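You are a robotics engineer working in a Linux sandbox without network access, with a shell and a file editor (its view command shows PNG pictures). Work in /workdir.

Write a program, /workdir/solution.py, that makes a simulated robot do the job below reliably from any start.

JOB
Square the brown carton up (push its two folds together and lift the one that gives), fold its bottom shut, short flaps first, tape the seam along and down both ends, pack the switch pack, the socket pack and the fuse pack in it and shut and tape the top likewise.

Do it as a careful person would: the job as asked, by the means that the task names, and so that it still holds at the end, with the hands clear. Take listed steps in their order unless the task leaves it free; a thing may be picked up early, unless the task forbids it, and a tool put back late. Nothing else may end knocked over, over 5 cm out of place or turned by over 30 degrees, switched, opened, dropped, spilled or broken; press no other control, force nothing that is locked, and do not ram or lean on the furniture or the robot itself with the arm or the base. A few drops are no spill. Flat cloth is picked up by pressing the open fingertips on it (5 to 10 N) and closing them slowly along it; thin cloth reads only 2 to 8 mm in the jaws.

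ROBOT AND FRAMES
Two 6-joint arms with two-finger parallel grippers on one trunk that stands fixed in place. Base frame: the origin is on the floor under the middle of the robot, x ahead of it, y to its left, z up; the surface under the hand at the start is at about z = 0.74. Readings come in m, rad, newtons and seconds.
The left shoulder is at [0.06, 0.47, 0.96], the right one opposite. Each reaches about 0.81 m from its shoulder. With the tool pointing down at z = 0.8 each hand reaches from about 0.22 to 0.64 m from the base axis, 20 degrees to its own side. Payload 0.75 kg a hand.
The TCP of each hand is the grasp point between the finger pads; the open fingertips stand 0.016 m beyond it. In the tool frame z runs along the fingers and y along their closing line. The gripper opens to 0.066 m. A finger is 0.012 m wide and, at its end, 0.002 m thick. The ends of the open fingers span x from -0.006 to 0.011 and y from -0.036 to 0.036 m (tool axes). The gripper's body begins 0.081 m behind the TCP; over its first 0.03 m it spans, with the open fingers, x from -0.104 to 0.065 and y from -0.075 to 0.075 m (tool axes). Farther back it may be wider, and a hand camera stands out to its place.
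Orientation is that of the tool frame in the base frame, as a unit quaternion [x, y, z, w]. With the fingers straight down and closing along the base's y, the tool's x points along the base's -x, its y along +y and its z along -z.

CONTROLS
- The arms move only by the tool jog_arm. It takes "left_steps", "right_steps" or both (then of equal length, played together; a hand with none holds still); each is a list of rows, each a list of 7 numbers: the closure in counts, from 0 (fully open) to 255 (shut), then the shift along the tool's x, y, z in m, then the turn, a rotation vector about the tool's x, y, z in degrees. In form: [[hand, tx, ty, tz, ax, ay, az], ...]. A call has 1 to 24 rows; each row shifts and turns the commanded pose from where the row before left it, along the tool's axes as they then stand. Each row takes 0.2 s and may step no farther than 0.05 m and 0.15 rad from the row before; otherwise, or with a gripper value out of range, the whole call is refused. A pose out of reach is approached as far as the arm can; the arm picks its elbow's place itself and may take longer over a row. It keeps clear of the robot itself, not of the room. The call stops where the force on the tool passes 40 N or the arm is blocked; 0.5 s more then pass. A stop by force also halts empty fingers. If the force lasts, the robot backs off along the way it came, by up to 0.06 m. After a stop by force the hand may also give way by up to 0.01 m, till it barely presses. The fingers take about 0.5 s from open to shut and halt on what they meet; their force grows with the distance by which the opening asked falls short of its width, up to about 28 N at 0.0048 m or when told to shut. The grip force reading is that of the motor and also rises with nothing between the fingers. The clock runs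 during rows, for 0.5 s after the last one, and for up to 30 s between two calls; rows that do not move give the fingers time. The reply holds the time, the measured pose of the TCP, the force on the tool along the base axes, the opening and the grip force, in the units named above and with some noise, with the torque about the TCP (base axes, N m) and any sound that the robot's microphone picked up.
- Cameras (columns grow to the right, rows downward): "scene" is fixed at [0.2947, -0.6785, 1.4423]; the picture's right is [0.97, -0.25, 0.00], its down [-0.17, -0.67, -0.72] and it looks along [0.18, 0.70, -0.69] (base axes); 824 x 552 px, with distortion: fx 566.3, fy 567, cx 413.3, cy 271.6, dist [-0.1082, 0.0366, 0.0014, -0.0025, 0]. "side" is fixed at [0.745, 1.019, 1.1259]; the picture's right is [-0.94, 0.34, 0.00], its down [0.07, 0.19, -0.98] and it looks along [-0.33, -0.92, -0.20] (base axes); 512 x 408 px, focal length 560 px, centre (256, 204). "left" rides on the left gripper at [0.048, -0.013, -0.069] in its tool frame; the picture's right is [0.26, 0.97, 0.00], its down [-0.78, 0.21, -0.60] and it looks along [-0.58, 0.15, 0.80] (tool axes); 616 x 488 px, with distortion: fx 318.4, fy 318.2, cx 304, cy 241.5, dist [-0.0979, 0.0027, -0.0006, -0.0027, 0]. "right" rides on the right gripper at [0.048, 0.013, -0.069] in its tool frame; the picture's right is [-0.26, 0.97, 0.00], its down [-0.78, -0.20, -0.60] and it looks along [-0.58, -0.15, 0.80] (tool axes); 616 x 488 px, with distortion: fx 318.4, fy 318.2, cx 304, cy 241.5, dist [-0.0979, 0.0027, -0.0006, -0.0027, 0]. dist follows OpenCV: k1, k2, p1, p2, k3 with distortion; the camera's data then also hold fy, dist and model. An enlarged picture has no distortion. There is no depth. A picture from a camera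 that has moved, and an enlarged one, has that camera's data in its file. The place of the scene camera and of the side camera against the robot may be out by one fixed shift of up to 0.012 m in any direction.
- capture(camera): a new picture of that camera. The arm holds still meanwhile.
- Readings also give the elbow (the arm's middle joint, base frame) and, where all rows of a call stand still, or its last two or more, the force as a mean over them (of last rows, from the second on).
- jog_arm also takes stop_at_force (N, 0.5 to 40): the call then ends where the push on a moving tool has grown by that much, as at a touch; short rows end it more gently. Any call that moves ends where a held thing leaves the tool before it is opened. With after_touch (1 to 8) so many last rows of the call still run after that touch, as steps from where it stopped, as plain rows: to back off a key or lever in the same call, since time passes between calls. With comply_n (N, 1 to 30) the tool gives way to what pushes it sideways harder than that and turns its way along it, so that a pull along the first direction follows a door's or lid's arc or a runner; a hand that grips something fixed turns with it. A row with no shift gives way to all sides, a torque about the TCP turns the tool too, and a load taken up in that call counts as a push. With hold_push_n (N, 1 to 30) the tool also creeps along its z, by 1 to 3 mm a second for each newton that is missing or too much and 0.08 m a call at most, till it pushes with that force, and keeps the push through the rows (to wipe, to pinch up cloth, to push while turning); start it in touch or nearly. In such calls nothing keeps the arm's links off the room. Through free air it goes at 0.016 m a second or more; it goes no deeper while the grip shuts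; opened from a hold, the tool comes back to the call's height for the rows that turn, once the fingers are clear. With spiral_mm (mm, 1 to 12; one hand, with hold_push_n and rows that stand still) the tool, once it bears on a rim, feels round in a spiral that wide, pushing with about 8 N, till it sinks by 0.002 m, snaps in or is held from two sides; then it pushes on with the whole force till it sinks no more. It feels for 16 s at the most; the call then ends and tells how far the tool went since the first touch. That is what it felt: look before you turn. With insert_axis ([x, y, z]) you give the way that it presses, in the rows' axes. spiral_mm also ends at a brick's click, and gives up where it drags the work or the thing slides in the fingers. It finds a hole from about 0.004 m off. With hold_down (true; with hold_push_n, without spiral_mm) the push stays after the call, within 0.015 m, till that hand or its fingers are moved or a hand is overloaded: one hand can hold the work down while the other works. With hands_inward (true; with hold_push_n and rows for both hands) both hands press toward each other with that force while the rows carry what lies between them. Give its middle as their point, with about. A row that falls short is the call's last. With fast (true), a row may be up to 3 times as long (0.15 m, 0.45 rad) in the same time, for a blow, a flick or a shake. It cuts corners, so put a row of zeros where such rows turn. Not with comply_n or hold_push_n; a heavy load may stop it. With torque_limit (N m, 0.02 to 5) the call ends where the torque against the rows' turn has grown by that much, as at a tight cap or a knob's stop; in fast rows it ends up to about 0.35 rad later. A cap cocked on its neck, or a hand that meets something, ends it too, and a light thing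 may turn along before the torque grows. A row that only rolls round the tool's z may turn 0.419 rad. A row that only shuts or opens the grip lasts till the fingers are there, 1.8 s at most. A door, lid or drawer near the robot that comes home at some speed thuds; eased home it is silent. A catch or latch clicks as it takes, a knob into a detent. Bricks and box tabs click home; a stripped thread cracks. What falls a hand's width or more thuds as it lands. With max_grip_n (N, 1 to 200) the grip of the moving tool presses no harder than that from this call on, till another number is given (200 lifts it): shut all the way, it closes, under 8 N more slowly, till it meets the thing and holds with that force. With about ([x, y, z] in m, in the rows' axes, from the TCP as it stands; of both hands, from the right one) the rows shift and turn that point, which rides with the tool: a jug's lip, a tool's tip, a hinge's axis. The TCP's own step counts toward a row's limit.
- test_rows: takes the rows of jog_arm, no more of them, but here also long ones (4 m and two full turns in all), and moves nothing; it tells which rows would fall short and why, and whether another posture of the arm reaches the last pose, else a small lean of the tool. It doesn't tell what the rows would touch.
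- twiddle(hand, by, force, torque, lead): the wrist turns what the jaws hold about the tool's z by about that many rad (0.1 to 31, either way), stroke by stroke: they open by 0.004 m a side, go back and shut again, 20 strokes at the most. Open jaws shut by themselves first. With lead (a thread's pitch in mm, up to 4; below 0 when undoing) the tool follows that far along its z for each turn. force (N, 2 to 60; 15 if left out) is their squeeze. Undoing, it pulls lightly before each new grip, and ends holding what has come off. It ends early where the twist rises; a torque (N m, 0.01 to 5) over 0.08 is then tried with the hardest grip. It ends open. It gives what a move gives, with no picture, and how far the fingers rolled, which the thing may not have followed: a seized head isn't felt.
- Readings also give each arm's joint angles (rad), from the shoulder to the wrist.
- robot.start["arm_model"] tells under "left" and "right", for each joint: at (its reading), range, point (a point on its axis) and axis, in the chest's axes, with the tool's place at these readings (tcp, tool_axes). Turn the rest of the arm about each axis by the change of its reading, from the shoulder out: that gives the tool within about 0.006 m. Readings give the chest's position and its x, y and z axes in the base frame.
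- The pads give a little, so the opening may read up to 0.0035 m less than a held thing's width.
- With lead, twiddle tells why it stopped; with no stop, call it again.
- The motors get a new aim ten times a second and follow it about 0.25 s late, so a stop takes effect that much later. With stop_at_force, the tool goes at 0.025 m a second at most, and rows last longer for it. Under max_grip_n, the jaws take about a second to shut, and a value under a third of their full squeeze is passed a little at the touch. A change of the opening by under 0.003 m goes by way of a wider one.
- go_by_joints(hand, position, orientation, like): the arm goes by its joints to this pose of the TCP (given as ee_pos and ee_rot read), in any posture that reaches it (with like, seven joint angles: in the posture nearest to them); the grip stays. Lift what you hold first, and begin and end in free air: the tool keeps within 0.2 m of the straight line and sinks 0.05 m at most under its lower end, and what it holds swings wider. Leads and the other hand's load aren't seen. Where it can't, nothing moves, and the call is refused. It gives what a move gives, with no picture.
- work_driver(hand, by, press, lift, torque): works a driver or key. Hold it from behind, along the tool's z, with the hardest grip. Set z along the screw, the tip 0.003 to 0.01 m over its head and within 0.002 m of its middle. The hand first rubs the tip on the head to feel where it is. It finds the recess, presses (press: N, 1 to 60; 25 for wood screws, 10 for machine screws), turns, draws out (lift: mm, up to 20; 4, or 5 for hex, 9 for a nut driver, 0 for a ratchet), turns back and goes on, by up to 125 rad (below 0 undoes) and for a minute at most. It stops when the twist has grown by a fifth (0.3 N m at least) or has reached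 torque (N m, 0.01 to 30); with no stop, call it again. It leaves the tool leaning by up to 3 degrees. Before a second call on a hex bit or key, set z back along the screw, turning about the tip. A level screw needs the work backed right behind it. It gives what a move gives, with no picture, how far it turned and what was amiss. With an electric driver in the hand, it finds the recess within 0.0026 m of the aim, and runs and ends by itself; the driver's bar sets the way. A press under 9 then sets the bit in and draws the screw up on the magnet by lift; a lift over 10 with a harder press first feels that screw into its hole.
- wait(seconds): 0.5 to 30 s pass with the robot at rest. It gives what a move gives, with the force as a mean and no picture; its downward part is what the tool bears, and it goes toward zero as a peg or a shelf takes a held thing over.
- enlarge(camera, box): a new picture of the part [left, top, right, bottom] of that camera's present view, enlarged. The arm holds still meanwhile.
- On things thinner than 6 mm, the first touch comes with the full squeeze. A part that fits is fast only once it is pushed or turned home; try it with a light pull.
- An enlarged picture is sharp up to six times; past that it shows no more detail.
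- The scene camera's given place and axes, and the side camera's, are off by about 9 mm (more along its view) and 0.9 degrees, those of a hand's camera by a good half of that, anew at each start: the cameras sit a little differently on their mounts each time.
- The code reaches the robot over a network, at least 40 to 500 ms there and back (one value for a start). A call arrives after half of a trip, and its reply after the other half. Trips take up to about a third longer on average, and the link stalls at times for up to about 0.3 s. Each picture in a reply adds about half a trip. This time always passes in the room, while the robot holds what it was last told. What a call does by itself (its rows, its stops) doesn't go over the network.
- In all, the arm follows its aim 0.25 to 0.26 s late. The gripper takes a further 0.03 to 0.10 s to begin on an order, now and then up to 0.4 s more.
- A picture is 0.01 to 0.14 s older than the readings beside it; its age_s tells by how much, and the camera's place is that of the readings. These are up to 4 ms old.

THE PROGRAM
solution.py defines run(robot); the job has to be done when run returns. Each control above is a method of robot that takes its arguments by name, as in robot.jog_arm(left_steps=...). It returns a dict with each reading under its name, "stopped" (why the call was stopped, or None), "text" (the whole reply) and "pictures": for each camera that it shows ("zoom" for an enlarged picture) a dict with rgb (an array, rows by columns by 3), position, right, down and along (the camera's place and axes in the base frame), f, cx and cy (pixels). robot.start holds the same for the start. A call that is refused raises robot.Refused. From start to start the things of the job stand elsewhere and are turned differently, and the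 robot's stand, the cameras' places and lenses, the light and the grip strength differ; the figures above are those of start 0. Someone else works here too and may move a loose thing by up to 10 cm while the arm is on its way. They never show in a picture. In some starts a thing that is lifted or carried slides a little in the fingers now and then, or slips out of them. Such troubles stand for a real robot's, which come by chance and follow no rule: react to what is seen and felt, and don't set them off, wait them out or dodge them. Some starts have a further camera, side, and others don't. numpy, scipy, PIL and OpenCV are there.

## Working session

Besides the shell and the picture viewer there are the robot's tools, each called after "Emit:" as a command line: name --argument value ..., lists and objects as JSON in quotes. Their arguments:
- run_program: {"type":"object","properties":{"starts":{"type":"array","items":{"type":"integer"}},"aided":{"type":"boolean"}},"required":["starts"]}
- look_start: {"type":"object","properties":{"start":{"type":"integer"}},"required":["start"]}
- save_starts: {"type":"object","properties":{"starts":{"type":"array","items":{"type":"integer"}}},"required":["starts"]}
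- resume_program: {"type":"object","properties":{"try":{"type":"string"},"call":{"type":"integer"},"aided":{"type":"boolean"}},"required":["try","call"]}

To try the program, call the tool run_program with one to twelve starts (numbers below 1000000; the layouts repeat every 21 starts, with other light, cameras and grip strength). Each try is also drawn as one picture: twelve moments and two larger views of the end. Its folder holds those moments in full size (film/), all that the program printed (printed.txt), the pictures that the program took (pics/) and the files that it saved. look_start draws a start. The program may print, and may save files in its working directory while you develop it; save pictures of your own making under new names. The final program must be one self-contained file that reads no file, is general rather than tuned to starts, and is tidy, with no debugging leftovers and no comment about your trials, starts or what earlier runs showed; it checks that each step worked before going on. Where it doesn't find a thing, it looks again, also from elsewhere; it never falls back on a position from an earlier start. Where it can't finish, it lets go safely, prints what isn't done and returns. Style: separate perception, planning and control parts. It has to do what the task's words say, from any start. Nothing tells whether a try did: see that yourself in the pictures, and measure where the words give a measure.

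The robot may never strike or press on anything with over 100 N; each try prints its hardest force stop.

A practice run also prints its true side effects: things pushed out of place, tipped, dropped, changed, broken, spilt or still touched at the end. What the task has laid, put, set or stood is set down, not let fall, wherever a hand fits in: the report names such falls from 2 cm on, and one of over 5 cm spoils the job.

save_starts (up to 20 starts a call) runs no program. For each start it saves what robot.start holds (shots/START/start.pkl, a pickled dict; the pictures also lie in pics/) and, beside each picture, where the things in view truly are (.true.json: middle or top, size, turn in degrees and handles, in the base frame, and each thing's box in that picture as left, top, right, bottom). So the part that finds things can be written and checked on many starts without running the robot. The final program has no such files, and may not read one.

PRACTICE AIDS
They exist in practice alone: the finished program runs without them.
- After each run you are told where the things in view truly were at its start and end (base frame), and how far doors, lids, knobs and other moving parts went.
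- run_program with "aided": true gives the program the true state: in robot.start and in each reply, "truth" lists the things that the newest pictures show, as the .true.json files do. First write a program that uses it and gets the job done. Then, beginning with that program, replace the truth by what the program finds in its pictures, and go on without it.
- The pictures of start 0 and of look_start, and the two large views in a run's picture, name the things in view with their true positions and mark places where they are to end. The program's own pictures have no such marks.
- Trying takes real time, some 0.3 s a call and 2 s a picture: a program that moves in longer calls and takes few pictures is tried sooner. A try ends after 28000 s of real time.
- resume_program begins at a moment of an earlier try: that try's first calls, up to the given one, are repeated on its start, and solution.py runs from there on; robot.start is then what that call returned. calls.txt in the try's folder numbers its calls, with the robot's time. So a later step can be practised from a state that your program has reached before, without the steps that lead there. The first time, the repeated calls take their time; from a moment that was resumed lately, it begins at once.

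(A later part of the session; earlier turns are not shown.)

```bash
cd /workdir && cat dev/aid.py && cat dev/ed.py && sed -n 1,200p src/p2_things.py
```

```text
# ---------------------------------------------------------------- development shim
import pickle, sys, time, traceback, base64, zlib
np.set_printoptions(precision=3, suppress=True, linewidth=200)
RESUME = None
LAST = 99
EXPERIMENT = None
TRUST = False
JOINTS = []
USUAL = []
LOG = open('log.txt', 'w')
def log(*a, show=False):
    print(*a, file=LOG, flush=True)
    if show: print(*a)
def f3(v, k=1000): return '(' + ' '.join('%.0f' % (k * x) for x in v) + ')'
class Spy:
    def __init__(s, robot):
        s.robot, s.start, s.Refused, s.n, s.truth, s.job = robot, robot.start, robot.Refused, 0, {}, None
        s.keep(robot.start)
    def keep(s, r):
        t = r.get('truth')
        if t:
            for x in (t['things'] if isinstance(t, dict) else t): s.truth[x['name']] = {**x, 'n': s.n}
    def __getattr__(s, name):
        def call(**k):
            try: r = getattr(s.robot, name)(**k)
            except s.Refused as e:
                log('   refused', name, str(e)[:150]); raise
            s.n += 1; s.keep(r)
            names = [f.name + ':%d' % f.lineno if i == 0 else f.name for i, f in enumerate([f for f in traceback.extract_stack()[::-1] if hasattr(Job, f.name) or hasattr(Eyes, f.name)][:2])]
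            o = '%d t%.0f %s %s' % (s.n, r.get('time', 0), name[:4], '<'.join(names))
            if 'left_ee_pos' in r and name != 'capture':
                c = s.job.control; keep = c.reading; c.reading = r
                for h in HANDS:
                    if h + '_steps' in k or k.get('hand') == h or name == 'wait':
                        JOINTS.append((h, c.measured(h), c.command[h], r[h + '_contact_force'], r[h + '_ft_torque'], s.n))
                        o += ' %s%d%s F%s w%.0f' % (h[0].upper(), len(k.get(h + '_steps', [])), f3(c.pose(h)[0]), f3(r[h + '_contact_force'], 1), 1000 * r[h + '_grip_width'])
                c.reading = keep
                if 'right wall' in ' '.join(s.truth): o += ' | ' + brief(s)
            o += ''.join(' ' + l.strip() for l in r.get('text', '').splitlines() if 'heard:' in l)
            log(o)
            if name == 'jog_arm' and not r.get('stopped') and not r['text'].startswith(USUAL[0] if USUAL else '\0'):
                log('   TEXT', r['text'][:400].replace('\n', ' / '))
                if not USUAL: USUAL.append(r['text'][:4])
            if r.get('stopped'): log('%d %s STOP %s' % (s.n, names, r['stopped'][:110]), show=True)
            return r
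        return call
def true_pose(spy):
    T = lambda k: spy.truth.get('brown carton ' + k, {'n': -1})
    fresh = lambda names: max(names, key=lambda k: T(k).get('n', 0))
    wall = fresh(['right wall', 'left wall', 'back wall']); h = unit(-np.array(T(wall)['axis']))
    a = 180 - T(wall)['now'] if wall == 'back wall' else T(wall)['now']
    flap = fresh(['front bottom flap', 'front top flap', 'back bottom flap', 'back top flap'])
    u = np.array(T(flap)['axis']) * (-1 if flap in ('front bottom flap', 'back top flap') else 1); u = unit(u - h * (u @ h)); w = np.cross(u, h)
    k = Carton(0, 0, 0, corner=a); m = k.wall({'right wall': 1, 'left wall': 0, 'back wall': 3}[wall])[0]
    return np.array(T(wall)['centre']) - m[0] * u - m[1] * w, u, h, a
def true_carton(spy):
    c, u, h, a = true_pose(spy); F = lambda m, sides: tuple(spy.truth.get(f'brown carton {k} {m} flap', {}).get('now', 0) for k in sides.split())
    yaw = math.degrees(math.atan2(u[1], u[0]))
    if h[2] > .7: return Carton(c[0], c[1], yaw, False, 180 - a, F('top', 'left right back front'), F('bottom', 'left right back front'))
    return Carton(c[0], c[1], yaw, h[2] > -.7, a, F('bottom', 'left right front back'), F('top', 'left right front back'))
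def brief(spy):
    try:
        c, u, h, a = true_pose(spy); k = true_carton(spy)
        return '%s y%.0f h%.0f u%.0f c%.0f %s' % (f3(c), k.yaw, math.degrees(math.asin(np.clip(h[2], -1, 1))), math.degrees(math.asin(u[2])), k.corner, f3(k.upper, 1))
    except KeyError: return '?'
def plain(x):
    if isinstance(x, Grip): return ('Grip', x.point, x.axes)
    if isinstance(x, Box): return (type(x).__name__, x.name, x.centre, x.axes, x.half)
    if isinstance(x, (Carton, Pack, Gun, Scene)): return (type(x).__name__, *[plain(v) for v in x.__dict__.values()])
    if isinstance(x, dict): return {k: plain(v) for k, v in x.items()}
    if isinstance(x, list): return [plain(v) for v in x]
    return x
def unplain(x):
    if isinstance(x, tuple) and x and isinstance(x[0], str) and x[0] in ('Grip', 'Box', 'Drum', 'Carton', 'Pack', 'Gun', 'Scene'): return globals()[x[0]](*[unplain(v) for v in x[1:]])
    if isinstance(x, dict): return {k: unplain(v) for k, v in x.items()}
    if isinstance(x, list): return [unplain(v) for v in x]
    return x
def arm_state(arms): return {h: (a.offsets, a.seat, a.camera, a.held) for h, a in arms.items()}
RealEyes = Eyes
class Eyes(RealEyes):
    shift = np.zeros(3); taken = []; count = 0
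    @property
    def spy(s): return s.control.robot
    def moved(s, t):
        p = turn(Z, s.shift[2]) @ vec(t.x - .45, t.y + .1, 0) + vec(.45 + s.shift[0], s.shift[1] - .1, 0)
        return replace(t, x=p[0], y=p[1], yaw=t.yaw + s.shift[2])
    def true(s, like):
        T = s.spy.truth
        if isinstance(like, Carton): return s.moved(true_carton(s.spy))
        if isinstance(like, Gun): t = T['red tape gun']; return s.moved(Gun(*t['handles'][0][:2], t['yaw']))
        t = T[like.name]; return s.moved(Pack(like.name, *t['centre'][:2], t['yaw'], like.size, t['foot_top_z'][0]))
    def take(s, hand):
        v = super().take(hand); s.taken.append(v); return v
    def fit(s, *a):
        r = super().fit(*a); s.quality.append(round(float(r[1]), 2)); return r
    def record(s, kind, args, f, views=()):
        s.taken, s.quality, before, t = list(views), [], plain(s.scene), time.process_time()
        try: got = f()
        except Failure as e: got = None; err = e
        s.count += 1
        pickle.dump(dict(kind=kind, args=plain(list(args)), scene=before, arms=arm_state(s.control.arms), card=s.card, mounts=s.mounts, truth=s.spy.truth, shift=s.shift, got=plain(got),
            poses={h: s.control.pose(h) for h in HANDS},
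            views=[(cv2.imencode('.png', v.rgb)[1], v.hand, v.f, v.middle, v.postures, v.openings) for v in s.taken]), open('see%03d_%s.pkl' % (s.spy.n, kind), 'wb'))
        s.note = '%d see %s n%d q%s %.0fs' % (s.spy.n, kind, len(s.taken), s.quality, time.process_time() - t)
        return got
    def judge(s, got, like):
        if not s.spy.truth:
            log(s.note, got and (f3((got.x, got.y)) + ' %.1f' % got.yaw + (' c%.0f %s' % (got.corner, f3(got.upper, 1)) if isinstance(got, Carton) else '')), show=not got)
            if got is None: raise Failure('not seen')
            return got
        t = s.true(like)
        if got is None:
            log(s.note, 'FAILED', show=True)
            if TRUST: raise Failure('not seen')
            return t
        d = [got.x - t.x, got.y - t.y]; dy = wrap(got.yaw - t.yaw, 180 if isinstance(t, Pack) else 360); o = f3(d) + ' %.1f' % dy
        bad = np.hypot(*d) > .006 or abs(dy) > 3
        if isinstance(t, Carton):
            e = np.array(got.upper) - t.upper; o += ' c%.0f %s' % (got.corner - t.corner, f3(e, 1)); bad |= abs(got.corner - t.corner) > 5 or np.abs(e).max() > 12
        log(s.note, 'err', o, 'BAD' if bad else '', show=bad)
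        return t if bad and not TRUST else got
    def survey(s):
        s.record('survey', (), super().survey)
        S = s.scene
        if s.spy.truth:
            s.spy.capture(camera='scene')
            things = [S.carton, S.gun, *S.packs.values()]
            def err(sh):
                s.shift = sh; return np.array([[k.x - s.true(k).x, k.y - s.true(k).y] for k in things]).ravel()
            s.shift = least_squares(err, np.zeros(3), x_scale=[.01, .01, 1]).x
            log(s.note, 'shift', s.shift, 'err', f3(err(s.shift)), f3([wrap(k.yaw - s.true(k).yaw, 180) for k in things], 1), show=True)
    def find_carton(s, expected, likely=(), hands=HANDS, views=()):
        got = s.record('carton', (expected, list(likely)), lambda: RealEyes.find_carton(s, expected, likely, hands, views), views)
        s.scene.carton = s.judge(got, expected); return s.scene.carton
    def find_lying(s, expected, *a):
        return s.judge(s.record('lying', (expected, *a), lambda: RealEyes.find_lying(s, expected, *a)), expected)
    def find_held(s, hand, grip, boxes, colour, views):
        got = s.record('held', (hand, grip, boxes, colour), lambda: RealEyes.find_held(s, hand, grip, boxes, colour, views), views)
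        o = 'none' if got is None else f3(grip.axes.T @ (got.point - grip.point)) + f3(np.degrees(to_rotvec(grip.axes.T @ got.axes)), 1)
        if s.spy.truth and colour != 'gun':
            for g in (grip, got or grip):
                c = g.carried(*s.control.pose(hand))[0]; t = s.true(Pack(colour, 0, 0, 0, (0, 0, 0))); o += ' err' + f3([c[0] - t.x, c[1] - t.y, c[2] - s.spy.truth[colour]['centre'][2]])
        log(s.note, o, show=got is None); return got
RealRoller = Roller
class Roller(RealRoller):
    def truly(s):
        spy = s.control.robot
        if not spy.truth: return ''
        t = spy.truth['red tape gun']; h = np.array(t['handles'][0]); d = unit(np.array(t['centre']) - h); A = s.grip.carried(*s.control.pose('right'))[1]
        A = turn(Z, -spy.job.eyes.shift[2]) @ A; A = from_rotvec(np.cross(unit(A @ vec(.0933, .0173, 0)), d)) @ A; k = true_carton(spy); B = k.axes.T @ A
        return 'true%s%s p%.0f axle%s' % ('' if t['n'] == spy.n else '?', f3((h + A @ ROLLER - k.at(0, 0, SHUT)) @ k.axes), np.degrees(np.arctan2(-B[2, 0], B[0, 0])), f3(B[::2, 2], 57))
    def roll(s, way, *a, **k):
        n = []
        if way is TAPING['beside']: RIPS.clear(); s.lat = []
        for w in way:
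            n += super().roll([w], *a, **k); t = s.truly(); log('     roller', w, f3(s.place()), t, 'give', f3(s.give), 'aside %.0f' % (1000 * s.aside))
            if t.startswith('true(') and a: s.lat.append(int(t.split()[1]))
        RIPS.append(''.join(x[0] for x in n))
        if way is TAPING['cut']: log('  strip', '|'.join(RIPS), f3(s.give), 'lateral', min(s.lat, default=0), max(s.lat, default=0), show=True)
        return n
    def lift_off(s): log('  SNAG', sys.exc_info()[1], '|'.join(RIPS), f3(s.place()), f3(s.give), s.truly(), show=True); super().lift_off()
RIPS = []
def run(robot):
    global given_mount
    spy = Spy(robot); first = 0; t0 = time.time()
    if RESUME:
        st = pickle.loads(zlib.decompress(base64.b64decode(RESUME))); given_mount = lambda r, h: st['mounts'][h]
        spy.n = st['n'] + 1; spy.start = robot.wait(seconds=0.5); spy.keep(spy.start)
    job = spy.job = Job(spy)
    if RESUME:
        first = st['k']; spy.truth = {**st['truth'], **spy.truth} if spy.truth else {}
        for h in HANDS: a = job.arms[h]; a.offsets, a.seat, a.camera, _ = st['arms'][h]; job.control.take_over(h)
        job.scene.__dict__.update(unplain(st['scene']).__dict__); job.work = unplain(st['work']); job.control.opening.update(st['opening'])
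        job.eyes.card, job.eyes.shift, job.eyes.mounts = st['card'], st['shift'], st['mounts']; job.control.command.update(st['command'])
    try:
        for k, (name, step) in list(enumerate(job.steps()))[first:LAST + 1]:
            pickle.dump(dict(k=k, n=spy.n, truth=spy.truth, arms=arm_state(job.arms), scene=plain(job.scene), work=plain(job.work), opening=job.control.opening, command=job.control.command,
                             card=job.eyes.card, shift=job.eyes.shift, mounts=job.eyes.mounts), open('state%d.pkl' % k, 'wb'))
            log('== %d %s @%d %.0fs %s' % (k, name, spy.n, time.time() - t0, brief(spy) if spy.truth else ''), show=True)
            (EXPERIMENT(job, spy) if EXPERIMENT else step())
    except Exception as e:
        log('TROUBLE', repr(e), [(f.name, f.lineno) for f in traceback.extract_tb(e.__traceback__)][1:], show=True)
    log('end @%d %s' % (spy.n, brief(spy) if spy.truth else ''), show=True)
    pickle.dump(JOINTS, open('joints.pkl', 'wb'))
    if not EXPERIMENT: job.withdraw()
def sub(f,a,b):
    import glob
    f=glob.glob(f'/workdir/src/{f}_*.py')[0] if len(f)==2 else f
    s=open(f).read(); assert s.count(a)==1,(f,s.count(a),a); open(f,'w').write(s.replace(a,b))
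def between(f,a,b,new):
    import glob
    f=glob.glob(f'/workdir/src/{f}_*.py')[0] if len(f)==2 else f
    s=open(f).read(); i=s.index(a); j=s.index(b,i+1) if b else len(s); open(f,'w').write(s[:i]+new+s[j:])


# ======================================================================================
# Models of the things
# ======================================================================================

TABLE = 0.74
BOARD = 0.0035
HALF_LENGTH, HALF_WIDTH = 0.1118, 0.0768         # to the middle of the walls' board
SHORT_HINGE, LONG_HINGE = 0.0475, 0.051          # from the middle of the walls
FLAP = 0.075
SHUT = LONG_HINGE + BOARD / 2
OPEN_FLAPS, SHUT_FLAPS = (0.0,) * 4, (90.0,) * 4


@dataclass(frozen=True)
class Carton:
    """The carton is a tube with four flaps at either mouth.

    u runs along its long walls, `axis` through the tube and w across. The `upper` mouth is the
    one that `axis` points to: on top when the carton stands, its bottom when it lies. Flaps are
    listed as -u, +u (the short ones), -w, +w; 0 is straight, 90 shut, below 0 splayed.
    `corner` is the angle between the walls: about 2 when flat, 90 when square.
    """
    x: float
    y: float
    yaw: float
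    lying: bool = True
    corner: float = 2.0
    upper: tuple = OPEN_FLAPS
    lower: tuple = OPEN_FLAPS

    @property
    def axes(self):
        u = heading(self.yaw)
        axis = np.cross(u, Z) if self.lying else Z
        return np.column_stack([u, np.cross(axis, u), axis])

    @property
    def rise(self):
        """Half the distance between the long walls."""
        return (HALF_WIDTH - BOARD / 2) * sin(self.corner) + BOARD / 2

    @property
    def centre(self):
        if self.lying:
            return vec(self.x, self.y, TABLE + self.rise + BOARD / 2)
        return vec(self.x, self.y, TABLE + max(SHUT, LONG_HINGE + FLAP * cos(self.lower[2])))

    def at(self, along, across, height):
        return self.centre + self.axes @ vec(along, across, height)

    def ground(self):
        """A tall box over the ground that it takes."""
        along, across = HALF_LENGTH + HALF_WIDTH * abs(cos(self.corner)), HALF_WIDTH + BOARD / 2
        half = vec(along, LONG_HINGE + FLAP if self.lying else across, 1)
        return Box("ground", vec(self.x, self.y, TABLE), turn(Z, self.yaw), half)

    def wall(self, side):
        """Middle, inward normal, hinge height and half length of a wall, in the carton's axes."""
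        sign = 1 if side % 2 else -1
        c, s = cos(self.corner), sin(self.corner)
        if side < 2:
            return sign * vec(0.11 + s * BOARD / 2, -c * BOARD / 2, 0), -sign * vec(s, -c, 0), SHORT_HINGE, 0.075
        return sign * vec(0.075 * c, self.rise, 0), -sign * Y, LONG_HINGE, 0.11

    def hinge(self, side):
        """Middle of an upper flap's hinge, and its wall's inward normal."""
        middle, inward, height, _ = self.wall(side)
        return self.centre + self.axes @ (middle + height * Z), self.axes @ inward

    def boxes(self):
        out = []
        for side in range(4):
            middle, inward, height, length = self.wall(side)
            edge = np.cross(Z, inward)
            out.append(Box(f"carton wall {side}", middle, np.column_stack([inward, edge, Z]),
                           vec(BOARD / 2, length, height)))
            for mouth, sign, angles in (("upper", 1, self.upper), ("lower", -1, self.lower)):
                tilt = angles[side]
                along = sign * cos(tilt) * Z + sin(tilt) * inward
                out.append(Box(f"carton {mouth} flap {side}", middle + sign * height * Z + along * FLAP / 2,
                               np.column_stack([np.cross(edge, along), edge, along]),
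                               vec(BOARD / 2, length - 0.001, FLAP / 2)))
        centre, axes = self.centre, self.axes
        return [box.placed(centre, axes) for box in out]


PACK_SIZES = {"switch pack": (0.115, 0.056, 0.034), "socket pack": (0.115, 0.056, 0.038),
              "fuse pack": (0.085, 0.05, 0.034)}


@dataclass(frozen=True)
class Pack:
    name: str
    x: float
    y: float
    yaw: float
    size: tuple
    foot: float = TABLE

    @property
    def centre(self):
        return vec(self.x, self.y, self.foot + self.size[2] / 2)

    @property
    def axes(self):
        return turn(Z, self.yaw)

    def boxes(self):
        return [Box(self.name, self.centre, self.axes, vec(*self.size) / 2)]

    def spheres(self):
        length, width, height = np.array(self.size) / 2
        return np.array([[along, across, 0, height + 0.003] for across in (height - width, width - height)
                         for along in np.linspace(height - length, length - height, 4)])


# The tape gun's frame: origin in the middle of the handle, x toward the nose, z up when it lies.
GUN_HEIGHT = 0.029
ROLL, ROLL_RADIUS = vec(0.1283, 0.0267, 0), 0.054
ROLLER, ROLLER_RADIUS = vec(0.2335, -0.0335, 0), 0.0125
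TAPE_WIDTH, HANDLE_WIDTH = 0.048, 0.022
GUN_MASS, GUN_BALANCE = 0.55, vec(0.12, 0, 0)
GUN_PARTS = [block("gun handle", (-0.06, -0.011, -0.016), (0.068, 0.011, 0.016)),
             Drum("gun roll", ROLL, np.eye(3), vec(ROLL_RADIUS, ROLL_RADIUS, TAPE_WIDTH / 2)),
             Drum("gun hub", ROLL, np.eye(3), vec(0.038, 0.038, TAPE_WIDTH / 2 + 0.0005)),
             Box("gun tape", vec(0.1985, -0.012, 0), turn(Z, -55), vec(0.041, 0.0005, TAPE_WIDTH / 2)),
             Drum("gun roller", ROLLER, np.eye(3), vec(ROLLER_RADIUS, ROLLER_RADIUS, 0.026))]
GUN_SPHERES = np.array([[-0.045, 0, 0, 0.02], [0, 0, 0, 0.02], [*ROLLER, 0.029], [0.2, -0.01, 0, 0.029]]
                       + [[*(ROLL + 0.03 * heading(a)), 0.029] for a in range(0, 360, 60)])


@dataclass(frozen=True)
class Gun:
    x: float
    y: float
    yaw: float

    @property
    def centre(self):
        return vec(self.x, self.y, TABLE + GUN_HEIGHT)

    @property
    def axes(self):
        return turn(Z, self.yaw)

    def boxes(self):
        return [box.placed(self.centre, self.axes) for box in GUN_PARTS]


@dataclass
class Grip:
    """The pose of the fingertips in the frame of a thing."""
    point: np.ndarray
    axes: np.ndarray

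    def on(self, centre, axes):
        """The fingertips' pose when the thing has this one."""
        return centre + axes @ self.point, axes @ self.axes

    def carried(self, point, tool):
        """The thing's pose when the fingertips have this one."""
        axes = tool @ self.axes.T
        return point - axes @ self.point, axes

    def in_tool(self, points):
        return (points - self.point) @ self.axes + TIP

    def spheres(self, spheres):
        return np.column_stack([self.in_tool(spheres[:, :3]), spheres[:, 3]])


@dataclass
class Scene:
    """What is known to stand on the table."""
    carton: Carton = None
    gun: Gun = None
    packs: dict = field(default_factory=dict)
    fixtures: list = field(default_factory=list)
    table: Box = None                            # a tall box with the table top's outline

    def boxes(self, without=()):
        things = [thing for thing in (self.carton, self.gun, *self.packs.values()) if thing is not None]
        boxes = [box for thing in things for box in thing.boxes()] + self.fixtures + [PLATFORM]
        return [box for box in boxes if not box.name.startswith(tuple(without))]

    def on_table(self, points):
        """How far points lie within the table's edges."""
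        return -self.table.distance(points)
```

```bash
cd /workdir && ls runs | tail -12 && grep -n "push_folds\|STOP\|see " runs/076_start23*/log.txt | cut -c1-200 | head -90
```

```text
073_start3
073_start9
074_start21
074_start22
074_start23
074_start24
074_start25
074_start32
076_start15
076_start22
076_start23
076_start32
44:40 see survey n16 q[] 9s shift [ 0.008 -0.001 -0.039] err (-1 -1 1 1 0 0 0 -0 -0 0) (-1 -0 0 -1 -0)
56:51 see lying n1 q[0.86] 0s err (-1 0) 0.5 
71:65 see carton n2 q[0.98] 1s err (0 1) -0.1 c0 (0 0 -0 0) 
72:66 t170 jog_ begin:2074<push_folds L9(439 -17 802) F(1 -2 3) w0 | (439 -217 746) y-87 h-0 u0 c2 (0 -0 0 0)
73:67 t174 jog_ begin:2074<push_folds R18(458 -419 802) F(-8 1 2) w10 | (439 -217 746) y-87 h-0 u0 c2 (0 -0 0 0)
74:68 t176 jog_ push_folds:2188<square L4(440 -19 751) F(-8 7 3) w0 R4(456 -419 750) F(-7 2 3) w10 | (439 -217 746) y-87 h-0 u0 c2 (0 -0 0 0)
75:69 t178 jog_ push_folds:2189<square L3(439 -23 745) F(-8 9 4) w0 R3(456 -416 744) F(2 -0 3) w10 | (439 -217 746) y-87 h-0 u0 c2 (0 -0 0 0)
76:70 t180 jog_ push_folds:2190<square L6(433 -40 747) F(-8 10 4) w0 R6(455 -400 745) F(8 -2 -5) w10 | (440 -209 746) y-87 h-0 u0 c2 (0 -0 0 0)
77:71 t181 jog_ push_folds:2190<square L3(434 -41 746) F(-6 9 10) w0 R3(456 -400 743) F(0 -3 10) w10 | (440 -209 746) y-87 h-0 u0 c2 (0 -0 0 0)
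78:72 t183 jog_ push_folds:2191<square L4(394 -80 755) F(-6 7 2) w0 R4(449 -369 744) F(3 -10 13) w11 | (436 -177 746) y-88 h-0 u0 c2 (0 -0 0 0)
79:73 t186 jog_ push_folds:2193<square L11(395 -83 758) F(3 -2 -1) w0 R11(441 -349 772) F(6 -0 -5) w11 | (435 -162 746) y-89 h-0 u0 c2 (0 -0 0 0)
80:74 t189 jog_ push_folds:2194<square L10(420 -58 750) F(-3 2 1) w0 R10(448 -364 812) F(-1 0 -6) w11 | (435 -162 746) y-89 h-0 u0 c2 (0 -0 0 0)
81:75 t193 jog_ push_folds:2196<square L15(437 -21 748) F(9 -10 -4) w0 R15(456 -418 750) F(-7 2 4) w11 | (446 -139 746) y-91 h-0 u0 c2 (0 -0 0 0)
82:76 t195 jog_ push_folds:2197<square L4(439 -17 797) F(0 0 -5) w0 R4(457 -419 802) F(-1 1 -4) w11 | (446 -139 746) y-91 h-0 u0 c2 (0 -0 0 0)
87:80 see carton n2 q[0.94] 1s err (0 2) -0.5 c0 (0 0 -0 0) 
97:89 see lying n1 q[0.89] 0s err (-0 1) 0.2 
106:97 see lying n1 q[0.92] 1s err (-0 -0) -0.4 
107:98 t235 jog_ begin:2074<push_folds L6(461 62 802) F(-9 6 3) w0 | (445 -140 746) y-91 h-0 u0 c2 (0 -0 0 0)
108:99 t237 jog_ begin:2074<push_folds R6(444 -341 802) F(3 -1 2) w12 | (445 -140 746) y-91 h-0 u0 c2 (0 -0 0 0)
109:100 t239 jog_ push_folds:2188<square L4(461 63 749) F(-9 6 3) w0 R4(446 -340 751) F(-7 -1 4) w12 | (445 -140 746) y-91 h-0 u0 c2 (0 -0 0 0)
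110:101 t240 jog_ push_folds:2189<square L3(459 57 744) F(-8 6 4) w0 R3(447 -337 744) F(-6 -1 4) w12 | (445 -140 746) y-91 h-0 u0 c2 (0 -0 0 0)
111:102 t242 jog_ push_folds:2190<square L6(456 41 747) F(-8 8 4) w0 R6(447 -323 745) F(-4 -2 3) w12 | (446 -132 747) y-92 h-0 u0 c2 (0 -0 0 0)
112:103 t244 jog_ push_folds:2190<square L3(456 39 746) F(-8 9 11) w0 R3(447 -323 744) F(-7 -5 11) w12 | (446 -132 746) y-92 h-0 u0 c2 (0 -0 0 0)
113:104 t246 jog_ push_folds:2191<square L4(406 -14 753) F(-7 7 2) w0 R4(429 -276 746) F(-3 -2 3) w12 | (444 -85 748) y-94 h-0 u0 c2 (-0 -0 0 0)
114:105 t249 jog_ push_folds:2193<square L11(408 -16 755) F(2 -2 -1) w0 R11(428 -273 776) F(5 -1 -6) w12 | (443 -85 746) y-94 h-0 u0 c2 (-0 -0 0 0)
115:106 t252 jog_ push_folds:2194<square L10(441 19 749) F(-1 1 4) w0 R10(440 -288 813) F(-2 -2 -5) w12 | (443 -85 746) y-94 h-0 u0 c2 (-0 -0 0 0)
116:107 t256 jog_ push_folds:2196<square L15(456 59 748) F(8 -7 -4) w0 R15(445 -340 750) F(2 1 4) w12 | (445 -68 746) y-97 h-0 u-0 c2 (-0 -0 0 0)
117:108 t257 jog_ push_folds:2197<square L4(459 62 798) F(1 -0 -5) w0 R4(446 -340 802) F(-1 0 -6) w12 | (445 -68 746) y-97 h-0 u-0 c2 (-0 -0 0 0)
122:112 see carton n2 q[0.97] 1s err (0 2) -0.1 c0 (0 0 -0 0) 
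135:124 see carton n2 q[0.85] 1s err (-0 -2) -0.4 c0 (0 0 -0 0) 
136:125 t293 jog_ begin:2074<push_folds L8(444 24 803) F(1 -1 3) w0 | (437 -175 746) y-89 h-0 u0 c2 (-0 -0 0 0)
137:126 t294 go_b begin:2074<push_folds L0(440 21 800) F(-9 8 2) w0 | (437 -175 746) y-89 h-0 u0 c2 (-0 -0 0 0)
138:127 t299 jog_ begin:2074<push_folds R17(445 -381 803) F(-8 1 2) w15 | (437 -175 746) y-89 h-0 u0 c2 (-0 -0 0 0)
139:128 t300 jog_ push_folds:2188<square L4(441 20 750) F(-8 7 3) w0 R4(446 -381 752) F(-6 1 4) w15 | (437 -175 746) y-89 h-0 u0 c2 (-0 -0 0 0)
140:129 t302 jog_ push_folds:2189<square L3(443 17 745) F(-7 8 5) w0 R3(447 -376 747) F(-6 0 4) w15 | (437 -175 746) y-89 h-0 u0 c2 (-0 -0 0 0)
141:130 t304 jog_ push_folds:2190<square L6(439 1 747) F(-8 8 3) w0 R6(443 -363 745) F(0 -1 3) w14 | (436 -170 746) y-90 h-0 u0 c2 (-0 -0 0 0)
142:131 t306 jog_ push_folds:2190<square L3(440 -1 746) F(-6 7 10) w0 R3(443 -363 744) F(-4 -3 12) w14 | (436 -170 746) y-90 h-0 u0 c2 (-0 -0 0 0)
143:132 t308 jog_ push_folds:2191<square L4(391 -48 753) F(-3 5 0) w0 R4(433 -320 745) F(1 -2 4) w14 | (434 -127 746) y-92 h-0 u0 c2 (-0 0 0 0)
144:133 t311 jog_ push_folds:2193<square L11(392 -52 757) F(1 -0 -2) w0 R11(427 -308 775) F(7 -0 -6) w14 | (433 -120 746) y-93 h-0 u0 c2 (-0 0 0 0)
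145:134 t314 jog_ push_folds:2194<square L10(425 -20 749) F(0 0 1) w0 R10(439 -327 813) F(-2 -1 -5) w14 | (433 -120 746) y-93 h-0 u0 c2 (-0 0 0 0)
146:135 t317 jog_ push_folds:2196<square L14(440 19 749) F(7 -8 -4) w0 R14(446 -380 751) F(-7 0 4) w14 | (443 -92 746) y-96 h-0 u0 c2 (-0 0 0 0)
147:136 t319 jog_ push_folds:2197<square L4(441 22 799) F(0 0 -5) w0 R4(445 -380 803) F(-2 1 -5) w14 | (443 -92 746) y-96 h-0 u0 c2 (-0 0 0 0)
152:140 see carton n2 q[0.97] 1s err (0 2) -0.2 c0 (0 -0 -0 0) 
161:148 see lying n1 q[0.92] 0s err (0 0) -0.1 
174:160 see lying n3 q[0.28, 0.49, 0.67] 2s err (1 1) -0.3 
183:168 see lying n1 q[0.91] 1s err (0 0) 0.1 
184:169 t387 jog_ begin:2074<push_folds L12(472 109 800) F(-8 4 2) w0 | (443 -91 746) y-96 h-0 u0 c2 (-0 0 0 0)
185:170 t389 jog_ begin:2074<push_folds R6(428 -291 803) F(2 0 3) w9 | (443 -91 746) y-96 h-0 u0 c2 (-0 0 0 0)
186:171 t391 jog_ push_folds:2188<square L4(472 109 749) F(-9 4 4) w0 R4(427 -291 751) F(-6 -1 4) w9 | (443 -91 746) y-96 h-0 u0 c2 (-0 0 0 0)
187:172 t392 jog_ push_folds:2189<square L3(471 104 743) F(-7 5 3) w0 R3(429 -287 745) F(-6 -1 5) w9 | (443 -91 746) y-96 h-0 u0 c2 (-0 0 0 0)
188:173 t395 jog_ push_folds:2190<square L6(471 94 743) F(-9 10 5) w0 R6(431 -279 745) F(-8 -7 4) w8 | (444 -90 746) y-96 h-0 u-0 c2 (-0 0 0 0)
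189:174 t396 jog_ push_folds:2190<square L3(471 94 741) F(-4 9 10) w0 R3(432 -279 745) F(-10 -10 13) w8 | (445 -90 746) y-96 h-0 u-0 c2 (-0 0 0 0)
190:175 t398 jog_ push_folds:2191<square L4(471 95 741) F(1 25 7) w0 R4(434 -278 744) F(-4 -25 6) w4 | (446 -90 746) y-96 h-0 u-0 c2 (-0 0 0 0)
191:176 t400 jog_ push_folds:2193<square L11(472 94 741) F(0 -1 1) w0 R11(434 -279 758) F(-1 -2 0) w9 | (447 -90 754) y-96 h-0 u1 c6 (-0 0 0 0)
192:176 ['push_folds:2193', 'square'] STOP stopped in row 7 (left hand): the arm was blocked; the commanded pose is now the measured one
193:177 t402 jog_ push_folds:2196<square L4(475 105 758) F(10 -6 -4) w0 R4(432 -288 756) F(2 2 3) w9 | (447 -90 746) y-96 h-0 u0 c2 (-0 0 0 0)
194:178 t404 jog_ push_folds:2197<square L4(475 105 813) F(1 -1 -5) w0 R4(434 -288 808) F(-2 0 -5) w9 | (447 -90 746) y-96 h-0 u0 c2 (-0 0 0 0)
199:182 see carton n2 q[0.9] 1s err (-0 2) -0.1 c0 (0 -0 -0 0) 
200:183 t413 jog_ begin:2074<push_folds L6(480 107 813) F(-9 5 1) w0 | (447 -90 746) y-96 h-0 u0 c2 (-0 0 0 0)
201:184 t414 go_b begin:2074<push_folds L0(474 109 801) F(-0 1 2) w0 | (447 -90 746) y-96 h-0 u0 c2 (-0 0 0 0)
202:185 t416 jog_ begin:2074<push_folds R6(437 -286 810) F(-5 -1 2) w11 | (447 -90 746) y-96 h-0 u0 c2 (-0 0 0 0)
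203:186 t418 go_b begin:2074<push_folds R0(432 -291 802) F(0 1 2) w11 | (447 -90 746) y-96 h-0 u0 c2 (-0 0 0 0)
204:187 t420 jog_ push_folds:2188<square L4(475 107 751) F(-7 4 3) w0 R4(434 -291 752) F(-6 -1 5) w11 | (447 -90 746) y-96 h-0 u0 c2 (-0 0 0 0)
205:188 t421 jog_ push_folds:2189<square L3(475 104 743) F(-8 6 5) w0 R3(435 -287 745) F(-5 -2 4) w11 | (447 -90 746) y-96 h-0 u0 c2 (-0 0 0 0)
206:189 t423 jog_ push_folds:2190<square L6(474 95 744) F(-9 11 5) w0 R6(437 -279 746) F(-9 -7 6) w10 | (450 -89 746) y-96 h-0 u0 c2 (-0 0 0 0)
207:190 t425 jog_ push_folds:2190<square L3(477 95 743) F(-1 6 9) w0 R3(437 -280 743) F(-8 -10 14) w10 | (450 -90 746) y-96 h-0 u-0 c2 (-0 0 0 0)
208:191 t426 jog_ push_folds:2191<square L4(476 95 741) F(-4 28 6) w0 R4(438 -279 743) F(-8 -25 8) w7 | (451 -90 746) y-96 h-0 u-0 c2 (-0 0 0 0)
209:192 t428 jog_ push_folds:2193<square L11(476 95 742) F(1 0 0) w0 R11(439 -280 750) F(-1 -0 3) w11 | (452 -89 749) y-96 h-0 u0 c4 (-0 0 0 0)
210:192 ['push_folds:2193', 'square'] STOP stopped in row 5 (left hand): the arm was blocked; the commanded pose is now the measured one
211:193 t430 jog_ push_folds:2196<square L4(478 106 758) F(10 -6 -6) w0 R4(437 -288 755) F(8 3 -6) w11 | (452 -89 746) y-96 h-0 u0 c2 (-0 0 0 0)
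212:194 t432 jog_ push_folds:2197<square L4(480 105 811) F(-0 -0 -5) w0 R4(437 -289 808) F(-2 1 -6) w11 | (452 -89 746) y-96 h-0 u0 c2 (-0 0 0 0)
217:198 see carton n2 q[0.91] 1s err (-0 2) -0.1 c0 (0 -0 -0 0) 
218:199 t441 jog_ begin:2074<push_folds L6(483 106 814) F(-9 5 2) w0 | (452 -89 746) y-96 h-0 u0 c2 (-0 0 0 0)
219:200 t442 go_b begin:2074<push_folds L0(479 108 803) F(-8 5 2) w0 | (452 -89 746) y-96 h-0 u0 c2 (-0 0 0 0)
220:201 t444 jog_ begin:2074<push_folds R6(442 -290 809) F(-8 -1 3) w16 | (452 -89 746) y-96 h-0 u0 c2 (-0 0 0 0)
221:202 t445 go_b begin:2074<push_folds R0(439 -291 803) F(1 -0 3) w16 | (452 -89 746) y-96 h-0 u0 c2 (-0 0 0 0)
222:203 t447 jog_ push_folds:2188<square L4(481 107 750) F(-8 5 4) w0 R4(439 -290 751) F(-5 -1 4) w16 | (452 -89 746) y-96 h-0 u0 c2 (-0 0 0 0)
223:204 t449 jog_ push_folds:2189<square L3(480 104 744) F(-8 6 4) w0 R3(440 -287 745) F(-6 -2 4) w16 | (452 -89 746) y-96 h-0 u0 c2 (-0 0 0 0)
224:205 t451 jog_ push_folds:2190<square L6(476 88 747) F(-8 6 4) w0 R6(441 -278 745) F(-9 -7 6) w15 | (453 -85 746) y-96 h-0 u0 c2 (-0 0 0 0)
225:206 t452 jog_ push_folds:2190<square L3(477 85 746) F(-2 5 8) w0 R3(442 -277 745) F(-6 -6 12) w15 | (454 -84 746) y-96 h-0 u0 c2 (-0 0 0 0)
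226:207 t454 jog_ push_folds:2191<square L4(433 35 750) F(-8 6 4) w0 R4(425 -237 747) F(-3 -1 1) w16 | (445 -45 746) y-96 h-0 u0 c2 (0 0 0 0)
227:208 t457 jog_ push_folds:2193<square L11(432 33 751) F(-7 4 2) w0 R11(425 -229 780) F(-1 -0 -5) w16 | (444 -45 746) y-95 h-0 u0 c2 (0 0 0 0)
228:209 t460 jog_ push_folds:2194<square L10(451 53 749) F(-1 -3 5) w0 R10(434 -239 814) F(-2 -0 -6) w16 | (447 -40 746) y-95 h-0 u0 c2 (0 0 0 0)
229:210 t464 jog_ push_folds:2196<square L15(475 106 748) F(10 -7 -5) w0 R15(438 -290 751) F(2 1 4) w16 | (453 -25 746) y-97 h-0 u-0 c2 (0 0 0 0)
230:211 t466 jog_ push_folds:2197<square L4(479 109 798) F(0 -1 -5) w0 R4(437 -289 803) F(-2 -0 -6) w16 | (453 -25 746) y-97 h-0 u-0 c2 (0 0 0 0)
235:215 see carton n2 q[0.97] 1s err (1 2) -0.3 c0 (0 -0 -0 -0) 
247:226 see carton n2 q[0.88] 1s err (-1 -0) -0.6 c1 (0 -0 -0 -0) 
256:234 see lying n1 q[0.97] 1s err (-0 0) 0.2 
257:235 t516 jog_ begin:2074<push_folds L8(443 115 800) F(-8 4 3) w0 | (438 -84 746) y-88 h-0 u0 c2 (-0 0 0 0)
258:236 t520 jog_ begin:2074<push_folds R15(449 -287 804) F(2 1 2) w6 | (438 -84 746) y-88 h-0 u0 c2 (-0 0 0 0)
```

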